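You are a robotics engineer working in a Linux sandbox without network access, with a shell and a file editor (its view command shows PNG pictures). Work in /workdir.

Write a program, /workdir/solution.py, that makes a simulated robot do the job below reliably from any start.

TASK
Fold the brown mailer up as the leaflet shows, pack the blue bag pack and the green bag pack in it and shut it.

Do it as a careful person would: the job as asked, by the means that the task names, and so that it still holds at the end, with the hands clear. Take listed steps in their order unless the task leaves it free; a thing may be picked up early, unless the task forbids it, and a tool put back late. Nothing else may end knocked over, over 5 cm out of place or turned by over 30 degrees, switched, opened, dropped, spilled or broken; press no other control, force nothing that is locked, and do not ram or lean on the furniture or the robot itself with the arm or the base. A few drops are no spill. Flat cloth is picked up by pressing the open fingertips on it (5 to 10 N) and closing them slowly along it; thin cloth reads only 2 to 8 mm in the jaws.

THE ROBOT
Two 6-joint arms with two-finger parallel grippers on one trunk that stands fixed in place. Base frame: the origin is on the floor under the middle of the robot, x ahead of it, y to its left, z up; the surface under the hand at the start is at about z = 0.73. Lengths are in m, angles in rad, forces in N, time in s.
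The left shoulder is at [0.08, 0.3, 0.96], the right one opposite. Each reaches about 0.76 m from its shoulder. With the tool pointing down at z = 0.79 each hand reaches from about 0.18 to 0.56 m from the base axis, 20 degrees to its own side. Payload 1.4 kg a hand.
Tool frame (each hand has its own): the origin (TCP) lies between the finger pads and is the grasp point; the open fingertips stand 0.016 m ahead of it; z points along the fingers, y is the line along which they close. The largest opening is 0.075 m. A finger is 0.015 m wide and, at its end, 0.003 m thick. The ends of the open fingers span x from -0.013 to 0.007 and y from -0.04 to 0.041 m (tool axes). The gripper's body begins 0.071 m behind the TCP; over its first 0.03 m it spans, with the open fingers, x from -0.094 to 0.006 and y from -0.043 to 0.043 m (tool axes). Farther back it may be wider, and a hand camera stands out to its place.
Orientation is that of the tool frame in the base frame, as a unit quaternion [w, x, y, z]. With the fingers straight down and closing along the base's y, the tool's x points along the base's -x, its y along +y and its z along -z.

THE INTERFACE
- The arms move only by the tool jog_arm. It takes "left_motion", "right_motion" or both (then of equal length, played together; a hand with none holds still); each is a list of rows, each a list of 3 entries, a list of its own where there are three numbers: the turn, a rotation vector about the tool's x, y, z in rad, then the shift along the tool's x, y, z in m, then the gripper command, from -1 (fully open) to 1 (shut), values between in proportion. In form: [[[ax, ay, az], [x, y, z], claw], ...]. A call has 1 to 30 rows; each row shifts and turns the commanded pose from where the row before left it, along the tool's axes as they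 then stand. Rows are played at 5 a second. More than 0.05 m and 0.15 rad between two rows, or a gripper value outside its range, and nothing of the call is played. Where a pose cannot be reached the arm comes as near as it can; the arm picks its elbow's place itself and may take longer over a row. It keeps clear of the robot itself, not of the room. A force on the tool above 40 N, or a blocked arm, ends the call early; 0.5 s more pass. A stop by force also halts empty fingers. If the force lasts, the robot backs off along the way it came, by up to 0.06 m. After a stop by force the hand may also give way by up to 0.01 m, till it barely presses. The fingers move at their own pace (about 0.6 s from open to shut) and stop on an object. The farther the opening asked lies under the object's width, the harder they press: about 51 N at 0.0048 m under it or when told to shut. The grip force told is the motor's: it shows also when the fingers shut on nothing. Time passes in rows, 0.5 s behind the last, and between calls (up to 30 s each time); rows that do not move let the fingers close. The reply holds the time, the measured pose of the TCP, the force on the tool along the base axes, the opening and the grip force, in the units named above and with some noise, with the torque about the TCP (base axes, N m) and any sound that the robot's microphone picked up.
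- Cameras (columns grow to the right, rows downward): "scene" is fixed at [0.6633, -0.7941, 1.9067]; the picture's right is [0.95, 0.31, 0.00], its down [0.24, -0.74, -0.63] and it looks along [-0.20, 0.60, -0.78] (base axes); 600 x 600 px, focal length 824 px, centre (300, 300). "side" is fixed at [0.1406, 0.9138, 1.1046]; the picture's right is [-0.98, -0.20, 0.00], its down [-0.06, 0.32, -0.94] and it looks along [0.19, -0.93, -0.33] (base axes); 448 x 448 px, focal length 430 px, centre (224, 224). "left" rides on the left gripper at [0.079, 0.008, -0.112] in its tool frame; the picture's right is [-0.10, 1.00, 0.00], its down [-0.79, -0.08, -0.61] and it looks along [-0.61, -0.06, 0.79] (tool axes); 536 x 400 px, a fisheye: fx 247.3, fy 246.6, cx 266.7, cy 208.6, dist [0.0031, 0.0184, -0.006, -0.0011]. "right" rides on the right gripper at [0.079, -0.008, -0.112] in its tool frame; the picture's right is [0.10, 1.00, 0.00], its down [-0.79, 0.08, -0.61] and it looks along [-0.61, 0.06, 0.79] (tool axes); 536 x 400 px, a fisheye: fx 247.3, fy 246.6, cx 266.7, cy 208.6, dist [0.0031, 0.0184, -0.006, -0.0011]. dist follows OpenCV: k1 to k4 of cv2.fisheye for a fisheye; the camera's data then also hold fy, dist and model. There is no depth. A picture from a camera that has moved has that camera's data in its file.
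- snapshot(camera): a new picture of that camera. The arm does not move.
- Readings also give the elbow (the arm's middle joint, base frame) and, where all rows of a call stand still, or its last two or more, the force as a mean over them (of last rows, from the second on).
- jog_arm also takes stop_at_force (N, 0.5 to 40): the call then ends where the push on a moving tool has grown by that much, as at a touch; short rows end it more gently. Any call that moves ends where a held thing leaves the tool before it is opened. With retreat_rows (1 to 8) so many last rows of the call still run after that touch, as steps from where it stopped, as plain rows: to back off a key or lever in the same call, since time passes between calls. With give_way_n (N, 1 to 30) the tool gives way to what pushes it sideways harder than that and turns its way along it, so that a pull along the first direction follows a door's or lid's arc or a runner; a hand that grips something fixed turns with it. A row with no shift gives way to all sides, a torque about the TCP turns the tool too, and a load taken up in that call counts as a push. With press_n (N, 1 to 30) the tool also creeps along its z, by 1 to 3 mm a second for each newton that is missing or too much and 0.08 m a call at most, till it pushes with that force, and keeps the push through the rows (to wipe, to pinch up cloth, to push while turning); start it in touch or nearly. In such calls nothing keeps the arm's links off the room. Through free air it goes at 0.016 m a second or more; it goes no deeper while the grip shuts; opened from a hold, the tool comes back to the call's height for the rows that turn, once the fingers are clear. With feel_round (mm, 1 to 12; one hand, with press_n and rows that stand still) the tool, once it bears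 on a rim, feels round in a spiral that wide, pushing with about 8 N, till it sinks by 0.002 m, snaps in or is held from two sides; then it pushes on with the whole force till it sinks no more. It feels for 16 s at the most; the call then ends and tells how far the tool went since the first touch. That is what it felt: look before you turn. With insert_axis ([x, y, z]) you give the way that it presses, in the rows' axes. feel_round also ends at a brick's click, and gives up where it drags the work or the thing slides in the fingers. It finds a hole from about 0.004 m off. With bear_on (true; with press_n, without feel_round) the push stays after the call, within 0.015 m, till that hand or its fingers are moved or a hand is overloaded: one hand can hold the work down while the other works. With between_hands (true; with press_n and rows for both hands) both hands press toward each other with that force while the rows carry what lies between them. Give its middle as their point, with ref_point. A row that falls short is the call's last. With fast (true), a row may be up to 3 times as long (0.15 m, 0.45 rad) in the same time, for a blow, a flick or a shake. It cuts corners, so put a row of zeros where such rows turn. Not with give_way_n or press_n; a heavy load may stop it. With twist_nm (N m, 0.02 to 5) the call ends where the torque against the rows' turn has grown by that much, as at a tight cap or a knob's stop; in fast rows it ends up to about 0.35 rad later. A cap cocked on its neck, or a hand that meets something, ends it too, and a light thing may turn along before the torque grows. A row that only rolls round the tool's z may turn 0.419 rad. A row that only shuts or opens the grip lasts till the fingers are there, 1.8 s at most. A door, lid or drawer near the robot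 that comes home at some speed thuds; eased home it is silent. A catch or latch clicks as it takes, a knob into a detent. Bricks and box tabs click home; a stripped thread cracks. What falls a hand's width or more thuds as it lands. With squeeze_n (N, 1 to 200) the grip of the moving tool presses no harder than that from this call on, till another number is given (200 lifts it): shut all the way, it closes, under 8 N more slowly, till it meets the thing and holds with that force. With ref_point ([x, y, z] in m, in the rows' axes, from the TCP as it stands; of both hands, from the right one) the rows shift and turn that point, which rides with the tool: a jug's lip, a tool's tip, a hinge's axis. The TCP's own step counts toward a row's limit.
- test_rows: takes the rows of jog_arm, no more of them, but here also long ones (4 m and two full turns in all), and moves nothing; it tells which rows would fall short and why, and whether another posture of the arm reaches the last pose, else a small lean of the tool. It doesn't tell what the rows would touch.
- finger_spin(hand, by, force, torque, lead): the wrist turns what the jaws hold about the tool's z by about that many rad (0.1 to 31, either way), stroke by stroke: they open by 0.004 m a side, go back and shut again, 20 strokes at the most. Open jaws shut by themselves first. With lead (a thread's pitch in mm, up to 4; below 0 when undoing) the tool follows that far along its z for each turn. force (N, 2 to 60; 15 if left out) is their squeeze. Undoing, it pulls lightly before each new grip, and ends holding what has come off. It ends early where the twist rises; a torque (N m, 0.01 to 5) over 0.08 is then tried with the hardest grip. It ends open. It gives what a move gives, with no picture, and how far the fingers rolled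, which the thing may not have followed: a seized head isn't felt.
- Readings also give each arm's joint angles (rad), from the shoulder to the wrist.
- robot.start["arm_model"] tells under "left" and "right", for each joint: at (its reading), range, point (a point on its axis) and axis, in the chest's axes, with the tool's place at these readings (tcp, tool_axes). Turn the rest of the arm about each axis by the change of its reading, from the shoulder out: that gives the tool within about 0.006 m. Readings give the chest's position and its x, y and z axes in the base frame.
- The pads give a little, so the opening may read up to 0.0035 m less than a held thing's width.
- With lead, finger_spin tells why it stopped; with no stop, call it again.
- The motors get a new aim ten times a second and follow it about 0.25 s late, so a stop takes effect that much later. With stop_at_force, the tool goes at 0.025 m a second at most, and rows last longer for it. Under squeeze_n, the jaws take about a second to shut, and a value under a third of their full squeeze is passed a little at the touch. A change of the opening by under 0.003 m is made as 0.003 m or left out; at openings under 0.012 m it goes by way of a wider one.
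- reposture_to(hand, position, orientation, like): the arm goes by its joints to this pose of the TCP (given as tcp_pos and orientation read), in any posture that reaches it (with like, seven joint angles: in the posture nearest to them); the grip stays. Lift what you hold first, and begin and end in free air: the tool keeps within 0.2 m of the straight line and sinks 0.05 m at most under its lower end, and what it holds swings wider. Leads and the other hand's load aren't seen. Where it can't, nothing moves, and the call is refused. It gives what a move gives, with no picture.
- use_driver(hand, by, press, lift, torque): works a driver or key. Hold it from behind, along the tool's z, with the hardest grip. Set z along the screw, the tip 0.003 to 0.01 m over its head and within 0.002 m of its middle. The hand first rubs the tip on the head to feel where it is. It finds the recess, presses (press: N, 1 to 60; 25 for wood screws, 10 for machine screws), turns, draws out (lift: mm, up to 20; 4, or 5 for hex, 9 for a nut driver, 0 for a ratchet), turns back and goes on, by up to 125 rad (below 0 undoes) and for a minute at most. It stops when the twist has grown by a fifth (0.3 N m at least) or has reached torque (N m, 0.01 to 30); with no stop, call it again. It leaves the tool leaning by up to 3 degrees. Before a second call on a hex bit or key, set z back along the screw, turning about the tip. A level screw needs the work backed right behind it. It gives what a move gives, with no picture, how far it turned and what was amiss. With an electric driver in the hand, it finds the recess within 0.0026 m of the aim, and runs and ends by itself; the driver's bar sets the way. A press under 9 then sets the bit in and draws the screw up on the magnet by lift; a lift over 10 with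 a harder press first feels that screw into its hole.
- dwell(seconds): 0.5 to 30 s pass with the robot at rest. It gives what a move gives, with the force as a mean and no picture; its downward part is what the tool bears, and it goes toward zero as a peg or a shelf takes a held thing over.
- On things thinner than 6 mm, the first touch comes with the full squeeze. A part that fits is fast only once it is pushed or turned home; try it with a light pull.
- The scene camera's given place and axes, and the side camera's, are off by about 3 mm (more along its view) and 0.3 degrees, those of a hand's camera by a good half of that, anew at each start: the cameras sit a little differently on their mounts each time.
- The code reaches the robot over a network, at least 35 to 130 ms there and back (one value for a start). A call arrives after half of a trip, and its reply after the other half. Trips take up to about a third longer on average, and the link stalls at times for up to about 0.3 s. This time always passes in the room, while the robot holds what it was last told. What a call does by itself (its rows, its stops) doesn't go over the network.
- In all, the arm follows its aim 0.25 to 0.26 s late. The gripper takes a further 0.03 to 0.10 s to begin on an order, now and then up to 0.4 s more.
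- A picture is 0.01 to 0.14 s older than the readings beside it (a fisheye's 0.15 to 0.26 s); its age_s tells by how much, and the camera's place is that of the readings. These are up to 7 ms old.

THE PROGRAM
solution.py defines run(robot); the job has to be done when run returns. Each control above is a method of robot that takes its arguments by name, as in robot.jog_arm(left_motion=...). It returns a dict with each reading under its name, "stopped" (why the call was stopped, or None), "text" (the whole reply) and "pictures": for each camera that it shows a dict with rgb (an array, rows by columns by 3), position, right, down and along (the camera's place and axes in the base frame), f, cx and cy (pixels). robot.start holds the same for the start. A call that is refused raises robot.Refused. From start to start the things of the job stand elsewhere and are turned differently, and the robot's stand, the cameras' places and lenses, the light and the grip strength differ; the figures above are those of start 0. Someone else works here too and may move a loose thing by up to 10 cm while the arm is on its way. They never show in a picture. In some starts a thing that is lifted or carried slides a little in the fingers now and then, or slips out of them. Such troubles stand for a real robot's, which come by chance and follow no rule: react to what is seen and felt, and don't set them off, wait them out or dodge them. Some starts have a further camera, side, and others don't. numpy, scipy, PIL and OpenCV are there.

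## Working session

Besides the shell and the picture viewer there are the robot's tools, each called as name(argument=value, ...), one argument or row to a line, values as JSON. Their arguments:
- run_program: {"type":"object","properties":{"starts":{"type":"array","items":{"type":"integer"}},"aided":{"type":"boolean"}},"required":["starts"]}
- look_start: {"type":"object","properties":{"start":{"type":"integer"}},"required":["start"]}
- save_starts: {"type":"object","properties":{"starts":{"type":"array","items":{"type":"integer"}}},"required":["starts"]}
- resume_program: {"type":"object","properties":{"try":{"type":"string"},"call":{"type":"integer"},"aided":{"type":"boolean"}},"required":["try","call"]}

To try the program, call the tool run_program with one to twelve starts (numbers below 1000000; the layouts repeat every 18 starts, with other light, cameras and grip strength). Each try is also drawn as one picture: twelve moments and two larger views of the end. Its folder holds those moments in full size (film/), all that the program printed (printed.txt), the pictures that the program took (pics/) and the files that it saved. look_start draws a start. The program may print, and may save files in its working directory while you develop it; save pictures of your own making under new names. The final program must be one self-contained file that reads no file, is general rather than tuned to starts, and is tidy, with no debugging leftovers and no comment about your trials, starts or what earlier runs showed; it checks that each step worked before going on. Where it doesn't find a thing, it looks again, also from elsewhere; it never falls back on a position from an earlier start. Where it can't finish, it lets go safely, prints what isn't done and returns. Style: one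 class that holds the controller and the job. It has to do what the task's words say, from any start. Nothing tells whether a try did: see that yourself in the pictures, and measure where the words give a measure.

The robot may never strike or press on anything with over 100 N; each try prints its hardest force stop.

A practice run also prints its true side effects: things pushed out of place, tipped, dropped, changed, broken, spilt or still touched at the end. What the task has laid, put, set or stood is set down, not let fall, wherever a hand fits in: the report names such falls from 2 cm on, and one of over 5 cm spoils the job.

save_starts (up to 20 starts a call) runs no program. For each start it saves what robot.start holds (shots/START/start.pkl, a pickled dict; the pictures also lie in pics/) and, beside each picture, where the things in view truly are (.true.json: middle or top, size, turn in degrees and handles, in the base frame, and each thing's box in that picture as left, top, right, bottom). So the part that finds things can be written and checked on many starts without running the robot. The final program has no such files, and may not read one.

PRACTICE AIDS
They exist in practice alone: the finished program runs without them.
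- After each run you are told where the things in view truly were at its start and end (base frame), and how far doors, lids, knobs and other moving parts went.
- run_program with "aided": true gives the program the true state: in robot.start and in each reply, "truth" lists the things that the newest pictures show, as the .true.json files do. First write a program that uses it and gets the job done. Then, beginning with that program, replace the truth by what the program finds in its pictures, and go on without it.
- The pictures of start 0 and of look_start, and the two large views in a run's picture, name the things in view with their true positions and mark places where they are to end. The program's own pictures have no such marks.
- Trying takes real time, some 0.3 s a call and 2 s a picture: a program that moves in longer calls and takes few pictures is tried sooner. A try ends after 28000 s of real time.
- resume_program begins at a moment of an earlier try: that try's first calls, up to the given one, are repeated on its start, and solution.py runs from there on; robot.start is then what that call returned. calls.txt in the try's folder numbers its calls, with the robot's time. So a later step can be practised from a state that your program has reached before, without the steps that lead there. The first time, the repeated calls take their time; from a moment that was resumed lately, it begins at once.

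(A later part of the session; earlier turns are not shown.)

```bash
cd /workdir && cat src/0_head.py src/1_arm.py
```

```text
"""Fold the brown mailer, pack the two bag packs in it and shut it.

The job is described in millimetres and degrees in the mailer's own frame: the origin lies
on the table under the middle of the base, X points to the lid, Y to the left of it, Z up.
The arms are described in metres and radians in the robot's base frame.
"""
import re
from contextlib import suppress
from types import SimpleNamespace

import cv2
import numpy as np

LEFT, RIGHT = 1, -1
NAME = {LEFT: 'left', RIGHT: 'right'}
DEG = np.pi / 180
TABLE = 0.730
DOWN = np.diag([-1.0, 1.0, -1.0])

# Arm: the six moving joints, their stiffness, and the lag that friction and sag give them.
JOINTS = [0, 1, 3, 4, 5, 6]
STIFFNESS = np.array([80, 80, 80, 10, 10, 10.0])
FRICTION = np.array([0.43, 1.5, 1.0, 0.7, 0.72, 0.85]) * DEG
SAG = np.array([0, -0.3, 0, 0, 0, 0]) * DEG
MID_POSTURE = np.array([0.5, 0.8, 1.3, 0.7, 1.6, 0])

# Errors of an arm, as expected value and spread: joint offsets (6), shift and tilt of the
# shoulder (3 + 3), shift and tilt of the camera (3 + 3), backlash (6), joint scale (6).
ERROR_MEAN = np.r_[np.array([0, 1.1, 0, 0, 0, 0]) * DEG, -0.003, 0, 0, 0, -DEG, 0, np.zeros(6),
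                   np.array([0.2, 0.1, 0.1, 0.2, 0.2, 0.15]) * DEG, 0, 0.005, 0.001, -0.004, -0.004, -0.002]
ERROR_SPREAD = np.r_[np.array([0.6, 0.6, 0.7, 3.5, 1.2, 3]) * DEG, 0.02, 0.008, 0.005, np.array([0.3, 0.3, 0.5]) * DEG,
                     0.0014, 0.0014, 0.0025, [0.25 * DEG] * 3, [0.06 * DEG] * 3, [0.12 * DEG] * 3, [0.003] * 6]


def rot(vector):
    return cv2.Rodrigues(np.array(vector, float))[0]


def rotvec(R):
    v = np.array([R[2, 1] - R[1, 2], R[0, 2] - R[2, 0], R[1, 0] - R[0, 1]]) / 2
    sine, cosine = np.linalg.norm(v), (np.trace(R) - 1) / 2
    if sine < 1e-6:
        return v if cosine > 0 else cv2.Rodrigues(R)[0].ravel()
    return v * np.arctan2(sine, cosine) / sine


def quaternion_matrix(q):
    q = np.array(q, float) / np.linalg.norm(q)
    K = np.cross(np.eye(3), q[1:])
    return np.eye(3) + 2 * q[0] * K + 2 * K @ K


def matrix_quaternion(R):
    half = rotvec(R) / 2
    angle = np.linalg.norm(half)
    return [float(np.cos(angle)), *(half * np.sinc(angle / np.pi)).tolist()]


def spin(degrees):
    return rot([0, 0, degrees * DEG])


def wrap(degrees):
    return (degrees + 180) % 360 - 180


def attitude(heel, roll=0, pitch=0):
    """A hand that points down, its heel toward the given azimuth, then rolled and pitched."""
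    return spin(heel) @ rot([roll * DEG, 0, 0]) @ rot([0, pitch * DEG, 0]) @ DOWN


def fingertip(side=0, width=0):
    """The end of one finger (side +-1) or the point between both, in the tool's frame."""
    return np.array([0.5, side * (width / 2 + 1), 16.0])


def panel_table():
    """name: (parent, point on the crease, axis of the fold, outline when flat)."""
    table = {
        'base': (None, None, None, [(-54, -93), (54, -93), (54, 93), (-54, 93)]),
        'front': ('base', (-54, 0), (0, 1), [(-113, -90), (-54, -90), (-54, 90), (-113, 90)]),
        'back': ('base', (54, 0), (0, -1), [(54, -90), (113, -90), (113, 90), (54, 90)]),
        'lid': ('back', (113, 0), (0, -1), [(113, -82), (217.4, -82), (217.4, 82), (113, 82)]),
        'tuck': ('lid', (217.4, 0), (0, -1), [(217.4, -78), (253, -78), (265, -73), (269.5, -62),
                                              (269.5, 62), (265, 73), (253, 78), (217.4, 78)])}
    ear = [(57, 90), (111, 90), (110, 116), (95, 140), (60, 140), (57.5, 137)]
    wing = [(113.5, 82), (210.5, 82), (192, 132.5), (158, 132.5), (142, 122), (129, 110), (120, 98)]
    for side in (LEFT, RIGHT):
        for name, parent, crease, outline in (
                ('front ear', 'front', 90, [(-x, y) for x, y in ear[::-1]]),
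                ('back ear', 'back', 90, ear),
                ('outer', 'base', 93, [(-55.5, 93), (55.5, 93), (55.5, 152.5), (-55.5, 152.5)]),
                ('top', ('outer', side), 152.5, [(-51.5, 152.5), (51.5, 152.5), (51.5, 159), (-51.5, 159)]),
                ('inner', ('top', side), 159, [(-51.5, 159), (51.5, 159), (49, 217), (-49, 217)]),
                ('wing', 'lid', 82, wing)):
            table[name, side] = (parent, (0, side * crease), (side, 0),
                                 [(x, side * y) for x, y in outline[::side]])
    return table


def rim_points(outline, height=0, inset=0):
    """Points every few mm along an outline, and its direction at each but the corners."""
    points, directions = [], []
    corners = np.c_[outline, np.full(len(outline), height)]
    for a, b in zip(corners, np.roll(corners, -1, 0)):
        count, along = int(np.linalg.norm(b - a) / 6) + 1, (b - a) / np.linalg.norm(b - a)
        points += [a + (b - a) * i / count + inset * np.cross([0, 0, 1], along) for i in range(count)]
        directions += [along * (i > 0) for i in range(count)]
    return np.array(points), np.array(directions)


def side_folds(side, state):
    return {(part, side): angle for part, angle in zip(('outer', 'top', 'inner'), state)}


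def panel_poses(angles):
    """Turn and shift that take each panel from the flat blank to its folded place."""
    poses = {'base': (np.eye(3), np.array([0, 0, 1.5]))}
    for name, (parent, crease, axis, _) in list(PANELS.items())[1:]:
        (R, t), fold, crease = poses[parent], rot(np.r_[axis, 0] * angles[name] * DEG), np.r_[crease, 0]
        poses[name] = R @ fold, R @ (crease - fold @ crease) + t
    return poses


def flat_shape(points, margin=0):
    """Which points (X, Y) lie on the flat blank, grown by a margin."""
    image = np.zeros((700, 700), np.uint8)
    for *_, outline in PANELS.values():
        cv2.fillPoly(image, [np.round(np.add(outline, 350)).astype(np.int32)], 1)
    image = cv2.morphologyEx(image, cv2.MORPH_CLOSE, np.ones((5, 5)))
    depth = cv2.distanceTransform(image, cv2.DIST_L2, 5) - cv2.distanceTransform(1 - image, cv2.DIST_L2, 5)
    index = np.clip(np.round(points[..., :2] + 350), 0, 699).astype(int)
    return depth[index[..., 1], index[..., 0]] > -margin


def project(view, points):
    """Pixels of points given in mm in the base frame, with z counted from the table."""
    x, y, z = np.moveaxis((points - view.origin) @ view.axes, -1, 0)
    lens = view.lens
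    if lens.get('model') == 'fisheye':
        radius = np.hypot(x, y) + 1e-9
        angle = np.minimum(np.arctan2(radius, z), 1.6)
        scale = angle * np.polyval([*lens['dist'][::-1], 1], angle ** 2) / radius
    else:
        scale = 1 / np.maximum(z, 1)
    return np.stack([lens['cx'] + lens['f'] * x * scale, lens['cy'] + lens.get('fy', lens['f']) * y * scale], -1)


def pixel_rays(view, step):
    """The direction, near enough, in which every few pixels look."""
    lens = view.lens
    v, u = np.mgrid[step // 2:view.light.shape[0]:step, step // 2:view.light.shape[1]:step]
    x, y = (u - lens['cx']) / lens['f'], (v - lens['cy']) / lens['f']
    radius = np.hypot(x, y) + 1e-9
    angle = radius if lens.get('model') == 'fisheye' else np.arctan(radius)
    return np.stack([x / radius * np.sin(angle), y / radius * np.sin(angle), np.cos(angle)], -1) @ view.axes.T


def sample(image, pixels):
    """The image at pixels (rows x columns x 2), NaN outside it."""
    return cv2.remap(image, pixels.astype(np.float32), None, cv2.INTER_LINEAR, borderValue=(np.nan,) * 4)


def silhouette(view, rims):
    """The pixels that the panels with these rims cover."""
    cover = np.zeros(view.light.shape, np.float32)
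    ends = np.cumsum([len(points) for faces in RIMS.values() for points, _ in faces])
    for polygon in np.split(project(view, rims), ends[:-1]):
        cv2.fillPoly(cover, [np.clip(polygon * 8, -1e5, 1e5).astype(np.int32)], 1, shift=3)
    return cover


def plan_grid(step, near, far, left, height=0):
    x, y = np.meshgrid(np.arange(near, far, step), np.arange(-left, left + 1, step), indexing='ij')
    return np.stack([x, y, np.full(x.shape, height)], -1).astype(float)


def jacobian(function, x, steps):
    """The value, and its change for one step of each variable."""
    value = function(x)
    return value, np.array([(function(x + step * 0.01) - value) * 100 for step in np.diag(steps)]).T


PANELS = panel_table()
RIMS = {name: [rim_points(panel[3], face) for face in (-1.5, 1.5)] for name, panel in PANELS.items()}
PACK_TINT = {'blue': np.array([-0.5, 0, 0.5]), 'green': np.array([-1, 2, -1]) / 3}
SEATED = (90, 80, 99)
SIDE_STATES = [SEATED, (0, 0, 0), (15, 2, 2), (30, 5, 5), (50, 10, 8), (51, 35, 30), (51, 43, 55), (52, 45, 70)]
ATTEMPTS = 5
BLANK_MIDDLE = np.array([55.0, 0, 0])
SURVEY_TURNS = [(0, 0, -10), (-65, -30, -10), (75, 30, -10), (75, -30, 0), (30, 0, -40), (-50, 40, -30), (-85, 0, -30)]


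class Trouble(Exception):
    """A step did not go as planned."""


class MailerJob:
    def __init__(self, robot):
        self.robot = robot
        self.reading = robot.start
        self.links, self.command, self.width, self.target, self.aim = {}, {}, {}, {}, {}
        self.heading, self.load, self.error, self.sightings = {}, {}, {}, {}
        for hand, name in NAME.items():
            self.links[hand] = self.measure_links(robot.start['arm_model'][name])
            self.error[hand] = ERROR_MEAN.copy()
            self.sightings[hand] = []
            self.width[hand] = 75.0
            self.rest_here(hand)
        self.clicks, self.packs, self.adrift = 0, {}, set()
        self.place, self.held_place = np.zeros(3), np.zeros(3)
        self.angle, self.loose = dict.fromkeys(PANELS, 0.0), ()
        self.mirror, self.holder, self.attempt = 1, None, 0
        self.depth = self.limit = None

    # ------------------------------------------------------------------ kinematics

    def measure_links(self, model):
        chest = np.array([0, 0, 0.96])
        axes = np.array(model['axis'])[JOINTS]
        links = dict(at=np.array(model['at'])[JOINTS], range=np.array(model['range'])[JOINTS],
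                     points=np.array(model['point'])[JOINTS] + chest,
                     axes=axes / np.linalg.norm(axes, axis=1)[:, None],
                     tcp=np.array(model['tcp']) + chest, tool=rot(rotvec(np.array(model['tool_axes']).T)))
        posture = np.array([0, 0.5, 1.5, 1.0, np.pi / 2, 0])
        p, R, points, axes = self.chain(links, posture)
        along = np.linalg.lstsq(np.c_[axes[4], -axes[5]], points[5] - points[4], rcond=None)[0][0]
        wrist = points[4] + axes[4] * along
        plane = np.r_[points[1:4], [wrist]] @ [1, 0, 1j] - points[0, 0]
        links.update(posture=posture, wrist=R.T @ (wrist - p), shoulder=plane[0], bones=np.diff(plane),
                     pitch=np.arctan2(R[0, 2], -R[2, 2]),
                     signs=np.sign([axes[0, 2], *-axes[1:4, 1], axes[4, 0], -axes[5, 2]]))
        return links

    @staticmethod
    def chain(links, q):
        """The tool's nominal pose, and a point on each joint's axis with its direction."""
        R, t, points, axes = np.eye(3), np.zeros(3), [], []
        for point, axis, turn in zip(links['points'], links['axes'], q - links['at']):
            points.append(R @ point + t)
            axes.append(R @ axis)
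            step = rot(axis * turn)
            R, t = R @ step, t + R @ (point - step @ point)
        return R @ links['tcp'] + t, R @ links['tool'], np.array(points), np.array(axes)

    @staticmethod
    def unchain(links, p, R):
        """Joint angles for a nominal pose, elbow up; too far a pose overstretches the elbow."""
        wrist = p + R @ links['wrist']
        out = wrist[:2] - links['points'][0, :2]
        azimuth = np.arctan2(out[1], out[0])
        M = rot([0, 0, -azimuth]) @ R
        roll, pitch = np.arcsin(np.clip(M[1, 2], -1, 1)), np.arctan2(M[0, 2], -M[2, 2])
        twist = attitude(0, roll / DEG).T @ rot([0, pitch, 0]) @ M
        pitch -= links['pitch']
        upper, fore, offset = links['bones']
        span = complex(np.hypot(*out), wrist[2]) - links['shoulder'] - offset * np.exp(1j * pitch)
        a, b = abs(upper), abs(fore)
        cosine = max((abs(span) ** 2 - a * a - b * b) / (2 * a * b), -1)
        elbow = np.arccos(cosine) if cosine < 1 else -np.sqrt(2 * cosine - 2)
        lift = np.angle(span) + np.arctan2(b * np.sin(elbow), a + b * np.cos(elbow))
        first, second = lift - np.angle(upper), lift - elbow - np.angle(fore)
        turns = [azimuth, first, second - first, pitch - second, roll, np.arctan2(twist[1, 0], twist[0, 0])]
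        return links['posture'] + links['signs'] * turns

    def true_pose(self, hand, angles, error=None):
        e = self.error[hand] if error is None else error
        links = self.links[hand]
        p, R = self.chain(links, angles + e[:6] + e[24:] * (angles - MID_POSTURE))[:2]
        tilt, root = rot(e[9:12]), links['points'][0]
        return tilt @ (p - root) + root + e[6:9], tilt @ R

    def angles_for(self, hand, p, R):
        e, links = self.error[hand], self.links[hand]
        tilt, root = rot(e[9:12]), links['points'][0]
        q = self.unchain(links, tilt.T @ (p - root - e[6:9]) + root, tilt.T @ R)
        return (q - e[:6] + e[24:] * MID_POSTURE) / (1 + e[24:])

    def slack(self, hand, angles):
        """How far the nearest joint is from its end stop."""
        low, high = self.links[hand]['range'].T
        return min((angles - low).min(), (high - angles).min())

    def balls(self, hand, angles, width):
        """Spheres (x, y, z above the table, radius; mm) that cover the hand and the arm."""
        p, R, points, _ = self.chain(self.links[hand], angles)
        finger = np.array([(0, 1, 12, 6), (-5, 2, 3, 11), (-10, 3, -8, 16), (-18, 5, -22, 23),
                           (-45, 7, -35, 21), (-15, 9, -47, 22), (-78, 9, -46, 21)]) + [0, width / 2, 0, 0]
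        half = np.vstack([finger, [(-18, 22, -72, 26), (-70, 22, -72, 26)]])
        tool = np.vstack([half, half * [1, -1, 1, 1], [(-44, 0, z, 31) for z in (-110, -145, -180)],
                          [(20, 0, -120, 10), (50, 0, -120, 10), (83, 8 * hand, -119, 18)]])
        wrist = R @ [-44, 0, -167]
        shoulder, elbow, pitch, roll = (points[1:5] - p) * 1000
        motor = (roll - wrist) / np.linalg.norm(roll - wrist)
        limbs = [(wrist + 35 * motor, wrist + 72 * motor, 2, 38), (pitch, wrist + 45 * motor, 2, 40),
                 (elbow, pitch, 7, 38), (shoulder, elbow, 7, 42)]
        balls = np.vstack([np.c_[tool[:, :3] @ R.T, tool[:, 3]]] +
                          [np.c_[np.linspace(a, b, count), [radius] * count] for a, b, count, radius in limbs])
        p_true, R_true = self.true_pose(hand, angles)
        balls[:, :3] = balls[:, :3] @ R @ R_true.T + (p_true - [0, 0, TABLE]) * 1000
        return balls

    def posture(self, hand, leg):
        return self.angles_for(hand, leg['p'] - leg['R'] @ leg['by'], leg['R'])

    def ease(self, hand, leg):
        """How comfortably the arm reaches a leg's end, clear of its stand: above 0.2 is good."""
        angles = self.posture(hand, leg)
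        x, y, z, radius = self.balls(hand, angles, leg['width'] or 0)[:-7].T
        stand = np.linalg.norm(np.clip([x - 166, np.abs(y) - 430, np.abs(z - 90) - 35], 0, None), axis=0) - radius
        return min(self.slack(hand, angles), angles[2] - 0.25, stand.min() / 100)

    def read_joints(self, hand):
        return np.array(self.reading[NAME[hand] + '_joint angles'])[JOINTS]

    def read_pose(self, hand):
        return (np.array(self.reading[NAME[hand] + '_tcp_pos']),
                quaternion_matrix(self.reading[NAME[hand] + '_orientation']))

    def read_width(self, hand):
        return self.reading[NAME[hand] + '_grip_width'] * 1000

    def sensed_pose(self, hand, q=None, lag=None, error=None):
        """Where the tool truly is, from the motors' angles and the way they are pulled."""
        if q is None:
            q = self.read_joints(hand)
            lag = self.target[hand] - q
        e = self.error[hand] if error is None else error
        return self.true_pose(hand, q - e[18:24] * np.tanh(lag / (0.6 * FRICTION)), e)

    # ---------------------------------------------------------------------- motion

    def rest_here(self, hand):
        """The robot has taken the measured pose as its command."""
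        self.command[hand] = self.read_pose(hand)
        self.target[hand] = self.read_joints(hand)
        self.aim[hand] = self.read_joints(hand)
        self.heading[hand] = np.zeros(6)
        self.load[hand] = np.zeros(6)

    def frame(self, place=None, mirror=None):
        """Axes and origin of the mailer's frame; mirrored work has its Y reversed."""
        x, y, turn = self.place if place is None else place
        return spin(turn) * [1, mirror or self.mirror, 1], np.array([x / 1000, y / 1000, TABLE])

    def leg(self, point, turn, width=None, by=fingertip(), push=(0, 0, 0), at=None,
            pace=20, rows=None, place=None, mirror=None):
        """One straight move of the tool point `by` to `point`, pushing with `push` through `at`."""
        axes, origin = self.frame(place, mirror)
        flip = np.array([1, mirror or self.mirror, 1])
        R = axes @ (attitude(*turn) if len(np.shape(turn)) == 1 else turn) * flip
        by = by * flip / 1000
        p = axes @ point / 1000 + origin
        force = axes @ push
        lever = R @ by + (0 if at is None else axes @ np.subtract(at, point) / 1000)
        return dict(p=p, R=R, width=width, by=by, load=np.r_[force, np.cross(lever, force)],
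                    pace=pace / 1000, rows=rows)

    def route(self, hand, legs):
        """Joint angles, opening and load for each row along the legs."""
        angles, width, load = self.aim[hand], self.width[hand], self.load[hand]
        steps = []
        for leg in legs:
            p0, R0 = self.true_pose(hand, angles)
            by, turn = leg['by'], rotvec(R0.T @ leg['R'])
            shift = leg['p'] - p0 - R0 @ by
            width = width if leg['width'] is None else leg['width']
            first, last = angles, self.posture(hand, leg)
            rows = leg['rows'] or int(max(np.linalg.norm(shift) / leg['pace'],
                                          np.abs(last - first).max() / (5 * leg['pace']))) + 1
            for t in np.arange(1, rows + 1) / rows:
                if leg.get('swing'):
                    angles = first + (last - first) * t
                else:
                    R = R0 @ rot(turn * t)
                    angles = self.angles_for(hand, p0 + R0 @ by + shift * t - R @ by, R)
                steps.append((angles, width, load + (leg['load'] - load) * t))
            load = leg['load']
        return steps

    def go(self, legs, rest=0, **options):
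        """Play the legs of one hand or both, and then some rows at rest."""
        routes = {hand: self.route(hand, way if isinstance(way, list) else [way]) for hand, way in legs.items()}
        if any(self.slack(hand, step[0]) < -0.05 for hand in routes for step in routes[hand]):
            self.out_of_reach(routes)
        steps = [{hand: route[min(i, len(route) - 1)] for hand, route in routes.items()}
                 for i in range(max(map(len, routes.values())) + rest)]
        while steps:
            steps = self.play(steps, options)

    def play(self, steps, options):
        """Send as many steps as fit into one call, and return those that are left."""
        rows, step_of_row = {hand: [] for hand in steps[0]}, []
        idle = {hand: (self.aim[hand], self.width[hand], self.load[hand]) for hand in NAME}
        for index, step in enumerate(steps):
            poses = {hand: self.lead(hand, *step[hand]) for hand in step}
            parts = 1 + int(max(max(np.linalg.norm(p - self.command[hand][0]) / 0.048,
                                    np.linalg.norm(rotvec(self.command[hand][1].T @ R)) / 0.145)
                                for hand, (p, R) in poses.items()))
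            if len(step_of_row) + parts > 30:
                break
            step_of_row += [index] * parts
            for left in range(parts, 0, -1):
                for hand, (p, R) in poses.items():
                    p0, R0 = self.command[hand]
                    shift, turn = (p - p0) / left, rotvec(R0.T @ R) / left
                    rows[hand].append([turn.tolist(), (R0.T @ shift).tolist(), 1 - self.width[hand] / 37.5])
                    self.command[hand] = (p0 + shift, R0 @ rot(turn))
        stop = self.send(rows, options)
        if not stop:
            return steps[step_of_row[-1] + 1:]
        brushed = re.search(r'row (\d+) \((\w+) hand\): the held thing left', stop)
        if brushed:
            index = step_of_row[min(int(brushed[1]), len(step_of_row)) - 1]
            rest = [{**idle, **step} for step in steps[index:]]
            if rest[0][LEFT if brushed[2] == 'left' else RIGHT][1] > 0:
                return rest
        raise Trouble(stop.split(';')[0])

    def out_of_reach(self, routes):
        raise Trouble('a pose is out of reach')

    def lead(self, hand, angles, width, load):
        """The pose to command so that the arm comes to `angles` and bears `load` there."""
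        links = self.links[hand]
        self.heading[hand] = np.clip(self.heading[hand] + (angles - self.aim[hand]) / (0.15 * DEG), -1, 1)
        p, _, points, axes = self.chain(links, angles)
        torque = np.cross(axes, p - points) @ load[:3] + axes @ load[3:]
        target = angles + self.heading[hand] * (FRICTION + self.error[hand][18:24]) + SAG + torque / STIFFNESS
        self.target[hand] = np.clip(target, links['range'][:, 0] + 0.01, links['range'][:, 1] - 0.01)
        self.aim[hand], self.width[hand], self.load[hand] = angles, float(width), load
        return self.chain(links, self.target[hand])[:2]

    def send(self, rows, options):
        """Make the call, and tell why it ended early, if it did."""
        self.take(self.robot.jog_arm(**{NAME[hand] + '_motion': rows[hand] for hand in rows}, **options))
        stop = self.reading['stopped'] or next((key for key in self.reading if 'out of reach' in key), None)
        if stop:
            for hand in NAME:
                self.rest_here(hand)
            self.adrift = set(NAME)
        return stop

    def take(self, reply):
        self.reading = reply
        self.clicks += str(reply.get('heard')).count('click')

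    def wait(self, seconds):
        self.take(self.robot.dwell(seconds=seconds))

    def where(self, hand):
        """The fingertips' place in the base frame, in mm with z counted from the table, and the hand's axes."""
        p, R = self.sensed_pose(hand)
        return (p - [0, 0, TABLE]) * 1000 + R @ fingertip(), R

    def spot(self, point, turn, width=None, **more):
        """A leg to a place given in the base frame, in mm, with z counted from the table."""
        return self.leg(point, turn, width, place=(0, 0, 0), mirror=1, **more)

    def free(self, point, turn, width=None, **more):
        """Such a leg through free air, made joint by joint."""
        return dict(self.spot(point, turn, width, pace=35, **more), swing=True)

    def aside(self, hand, ahead=310):
        """The leg to where a hand is out of the way and its camera sees the mailer."""
        return self.free((ahead, hand * 380, 180), (0, -hand * 25, 0))

    def park(self, *hands, ahead=310):
        """Move hands aside; one whose command is in doubt after a stop gets a known one there."""
        self.go({hand: self.aside(hand, ahead) for hand in hands}, rest=3)
        for hand in self.adrift.intersection(hands):
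            p, R = self.command[hand]
            with suppress(self.robot.Refused):
                self.take(self.robot.reposture_to(hand=NAME[hand], position=p.tolist(), orientation=matrix_quaternion(R),
                                                  like=self.reading[NAME[hand] + '_joint angles']))
                self.adrift.remove(hand)

    def withdraw(self):
        """Ease off, set down a pack that is held, let go, and draw both hands back and aside."""
        hands, self.holder = sorted(NAME, key=lambda hand: hand == self.holder), None
        for hand in hands:
            tip, R = self.where(hand)
            with suppress(Trouble):
                self.go({hand: self.spot(tip, R, rows=4)})
                if self.width[hand] == 0 and self.read_width(hand) > 40:
                    self.go({hand: self.spot((*tip[:2], 5), R, pace=7)}, stop_at_force=12)
        for hand in hands:
            tip, R = self.where(hand)
            back = tip - 70 * R[:, 2] * (tip[2] < 160)
            for leg in (self.spot(tip, R, min(self.read_width(hand) + 22, 75), rows=4), self.spot(0.7 * tip + 0.3 * back, R, pace=7),
                        self.spot(back, R, 75, pace=7), self.spot((*back[:2], max(back[2], 150)), R), self.aside(hand)):
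                with suppress(Trouble):
                    self.go({hand: leg}, squeeze_n=200)
```

```bash
cd /workdir && cat src/7_lid.py src/9_tail.py
```

```text
    # ------------------------------------------------------------- packing and lid

    def stow_pack(self, name, level):
        """Lay a pack lengthwise in the middle of the mailer, on `level` packs that are in it already."""
        hand = LEFT if self.packs[name][1] > 0 else RIGHT
        top, turn = 20 + 17 * level, (0, 0, -20)

        def inside(x, y, z, width=None, **more):
            return self.leg((x, y, z), (-90, 0, turn[2]), width, **more)

        def locate():
            self.go({hand: inside(-10, 0, 90, 61)}, rest=4)
            place, score = self.search_pack(name, self.picture(NAME[hand]), self.place + [0, 0, 90], top)
            self.report('inside', name, place, score)
            offset = self.frame()[0].T @ [*(place - self.place)[:2], top]
            return offset if score > 0.55 and (np.abs(offset[:2]) < (35, 45)).all() else None

        def lay(y):
            self.go({hand: [inside(-4, y, top + 5, pace=10), inside(-4, y, top - 11, pace=8)]}, rest=2)
            self.go({hand: [inside(-4, y, top - 11, 61, rows=4), inside(-4, y, 50, pace=8)]}, squeeze_n=200)

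        self.turn_box(hand, 40, 50)
        self.mirror, offset = hand, None
        if self.attempt:
            self.go({hand: dict(inside(-40, 200, 130), swing=True)})
            offset = locate()
            self.go({hand: inside(-40, 200, 130)})
        if offset is None:
            point, turn, middle = self.grip_pack(name, hand, self.find_pack(name, hand) if self.attempt else self.packs[name])
            self.go({hand: [self.spot(point + [0, 0, 20], turn), inside(150, 230, 40), inside(-8, 210, 80), inside(-8, middle, 80)]})
            self.trace('above', hand)
            if self.read_width(hand) < 45:
                raise Trouble(f'the {name} pack has slipped from the jaws')
            lay(middle)
        for _ in range(4):
            offset = locate()
            if offset is None:
                break
            if abs(offset[1]) < 8:
                self.go({hand: inside(-40, 200, 130)})
                self.look()
                return
            x, y = np.clip(offset[0], -12, 8), offset[1]
            self.go({hand: [inside(x, y, 55, 65), inside(x, y, top - 11, pace=7)]}, rest=1)
            self.go({hand: inside(x, y, top - 11, 0, rows=7)}, squeeze_n=10)
            self.trace('again', hand)
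            self.go({hand: inside(x, y, top + 5, pace=8)})
            lay(0)
        raise Trouble(f'the {name} pack is not seen in the middle of the mailer')

    def panel_point(self, name, point, **folds):
        R, t = panel_poses({**self.angle, **folds})[name]
        return R @ point + t

    def fold_wing(self, hand):
        """Sweep a wing forward with one finger, then squeeze it toward the lid with the other behind."""
        def finger(y, ahead, width, force=(0, 0), **more):
            point = self.panel_point('lid', (165, y, ahead))
            return self.leg(point, (88, 0, 50), width, fingertip(1, width), push=(*force, 0), **more)

        def sweep(angle, force=0, clear=3, radius=40, **more):
            c, s = np.cos(angle * DEG), np.sin(angle * DEG)
            ahead = radius * s - clear * c
            width = np.clip(ahead + np.interp(angle, (100, 135), (25, 6)), 14, 70) if angle > 90 else 65
            return finger(82 + radius * c + clear * s, ahead, width, (-force * c, -force * s), **more)

        self.hold_box(-hand)
        self.go({hand: [dict(finger(190, -25, 65), swing=True), finger(122, -25, 65)]})
        self.go({hand: [sweep(angle, np.interp(angle, (0, 30, 120, 150), (0, 2.5, 2.5, 0)), pace=12) for angle in range(0, 166, 15)] +
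                       [finger(45, 5, 0, rows=4)]}, rest=2)
        self.snap(NAME[hand])
        self.trace('flat', hand)
        self.wait(20)
        self.go({hand: [sweep(angle, rows=3) for angle in (160, 150, 135, 120, 105, 90)] +
                       [finger(125, 40, 65, pace=10), finger(170, 40, 65)]})

    def face_lid(self):
        """Stand the mailer with its front toward the right hand."""
        self.turn_box(LEFT, -50, 100)
        self.mirror = LEFT

    def crease_tuck(self):
        """Grip the tuck flap from above and bend it forward, leaning on the lid to keep the mailer down."""
        def jaws(fold, radius=32, width=0, press=0, lid=0, **more):
            point = self.panel_point('tuck', (217.4 + radius, 10 + radius * np.tan(28 * DEG), 0), lid=lid, tuck=fold)
            turn = (-90, fold + lid + self.angle['back'] - 90, -28)
            return self.leg(point, turn, width, push=(0, 0, -press), at=(20, 15, 0), **more)

        self.face_lid()
        lid, tuck = self.angle['lid'], self.angle['tuck']
        self.go({RIGHT: [dict(jaws(tuck, 100, 50, lid=lid), swing=True), jaws(tuck, 65, 50, lid=lid),
                         jaws(tuck, 32, 36, lid=lid, pace=8), jaws(tuck, lid=lid, rows=5)]})
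        self.check_grip(RIGHT, 'tuck flap')
        self.go({RIGHT: [jaws(fold, press=8, lid=-fold / 10) for fold in range(5, 96, 10) if fold > tuck]})
        self.snap('scene')
        self.trace('tuck bent', RIGHT)
        self.wait(12)
        self.go({RIGHT: [jaws(80, press=4, lid=-5), jaws(65, press=2), jaws(52), jaws(52, width=30, rows=4), jaws(52, 85, 30)]})

    def tuck_lid(self):
        """Bring the lid down by its tuck flap and push the flap inside, against the other hand."""
        def finger(lid, tuck, force=(0, 0), roll=20, height=0, **more):
            point = self.panel_point('tuck', (217.4 + 36, 0, -2.5), lid=lid, tuck=tuck) + [0, 0, height]
            return self.leg(point, (-90, roll, -35), 50, fingertip(-1, 50), push=(force[0], 0, -force[1]), **more)

        def stop(gap, force=0, height=42, **more):
            return self.leg((58 + gap, 0, height), (-90, -66, -10), 0, push=(-force, 0, 0), **more)

        self.mirror = LEFT
        level, most = ((46, 6.5), (42, 7.5), (50, 6), (44, 8.5), (39, 7))[self.attempt]
        lid, tuck = self.angle['lid'], self.angle['tuck']
        self.go({RIGHT: [dict(finger(lid, tuck, roll=lid / 3, height=35), swing=True), finger(lid, tuck, roll=lid / 3, pace=8)]})
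        self.go({RIGHT: [finger(a, tuck + np.clip((a - lid) / 2, 0, 15), (0, 1.5), roll=a / 3, pace=10)
                         for a in np.linspace(lid, level, 7)[1:]]})
        self.go({LEFT: [dict(stop(60, height=120), swing=True), stop(20), stop(0, pace=6)]})
        self.snap('right')
        self.trace('lowered', RIGHT, LEFT)
        for bend, force in ((80, (2.5, 1.5)), (92, (4, 1.5)), (104, (most - 1.5, 1.5)), (114, (most, 1))):
            self.go({RIGHT: finger(level, bend, force, rows=3), LEFT: stop(0, force[0] - 2, rows=3)})
        self.snap('right')
        self.trace('pushed', RIGHT, LEFT)
        for lid in (55, 62, 69):
            self.go({RIGHT: finger(lid, 114, (most, 2.5), rows=3)})
        self.snap('right')
        self.trace('down', RIGHT, LEFT)
        self.go({RIGHT: [finger(69, 108, (0, 1), rows=4), finger(69, 90, height=15, rows=3), finger(69, 90, height=75)],
                 LEFT: [stop(0, rows=3), stop(20, rows=3), stop(60, height=120)]})

    def press_lid(self):
        """Press the lid home and keep it there till its crease has set."""
        def press(lid, force, height=0, **more):
            point = self.panel_point('lid', (195, 0, -2.5), lid=lid) + [0, 0, height]
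            return self.leg(point, (-90, 10, -30), 0, push=(0, 0, -force), **more)

        lid = self.angle['lid']
        self.go({RIGHT: [dict(press(lid, 0, 50), swing=True), press(lid, 0, pace=8), press(max(lid, 80), 4, pace=6),
                         press(92, 8 + 2 * self.attempt, pace=6)]})
        self.wait(20)
        self.trace('pressed', RIGHT)
        self.go({RIGHT: [press(90, 0, rows=4), press(90, 0, 60)]})

    # --------------------------------------------------------------------- the job

    def persist(self, step, *arguments):
        """Do a step; where it goes wrong, let go, look again and repeat it."""
        for self.attempt in range(ATTEMPTS):
            try:
                return step(*arguments)
            except Trouble as trouble:
                print(f'Setback: {trouble}.')
                self.withdraw()
                if self.attempt == ATTEMPTS - 1:
                    raise
                if self.depth:
                    self.look()

    def fold(self, expected, least, step, *arguments, clicks=0):
        """Repeat a step till the first panel that it folds is seen at `least` degrees or more, and its tabs are heard."""
        name, self.clicks = next(iter(expected)), 0
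        for self.attempt in range(ATTEMPTS):
            try:
                step(*arguments)
                self.angle.update(expected)
            except Trouble as trouble:
                print(f'Setback: {trouble}.')
                self.withdraw()
            self.look(*expected)
            if self.angle[name] >= least and self.clicks >= clicks:
                self.mark(step.__name__ + ''.join(map(str, arguments)))
                return
        raise Trouble(f'the panel {name} does not stay folded')

    def lay_out(self):
        self.persist(self.survey)
        self.persist(self.move_pack_aside, 'blue', LEFT)
        self.persist(self.move_pack_aside, 'green', RIGHT)
        self.persist(self.align_blank)
        self.persist(self.calibrate_arms, SURVEY_TURNS)
        self.mark('ready')

    def raise_walls(self):
        self.fold({'front': 48}, 25, self.start_front_wall)
        self.fold({'back': 40}, 25, self.start_back_wall)
        self.loose = ('back',)
        self.persist(self.stand_front_wall)
        self.fold({'back': 82}, 68, self.stand_back_wall)

    def fold_ears(self):
        for hand in (LEFT, RIGHT):
            self.fold({('front ear', hand): 88}, 50, self.fold_ear, hand, -1)
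            self.fold({('back ear', hand): 88}, 50, self.fold_ear, hand, 1)

    def roll_sides(self):
        for hand in (RIGHT, LEFT):
            self.fold({('outer', hand): 90}, 72, self.roll_side, hand, clicks=2)
            self.angle.update(side_folds(hand, SEATED))
        self.angle.update(front=90, back=89)
        self.loose = ('lid',)

    def pack(self):
        self.persist(self.stow_pack, 'blue', 0)
        self.mark('blue')
        self.persist(self.stow_pack, 'green', 1)
        self.mark('green')

    def fold_flaps(self):
        for hand in (LEFT, RIGHT):
            self.fold({('wing', hand): 103}, 88, self.fold_wing, hand)
        self.fold({'tuck': 54}, 35, self.crease_tuck)
        self.angle['tuck'] = np.clip(self.angle['tuck'], 52, 56)

    def shut(self):
        self.fold({'lid': 74, 'tuck': 100}, 64, self.tuck_lid)
        self.fold({'lid': 91, 'tuck': 89}, 85, self.press_lid)

    def work(self):
        stages = [('lay the work out', self.lay_out), ('raise the front and back walls', self.raise_walls),
                  ('fold the ears in', self.fold_ears), ('roll the side walls over', self.roll_sides),
                  ('put the packs in', self.pack), ('fold the wings and the tuck flap', self.fold_flaps),
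                  ('shut the lid', self.shut)]
        for index, (_, stage) in enumerate(stages):
            try:
                stage()
            except Trouble as trouble:
                self.withdraw()
                print(f'Stopped, because {trouble}. Not done: ' + '; '.join(text for text, _ in stages[index:]) + '.')
                return
        print('The mailer is folded, packed and shut.')


def run(robot):
    MailerJob(robot).work()
```

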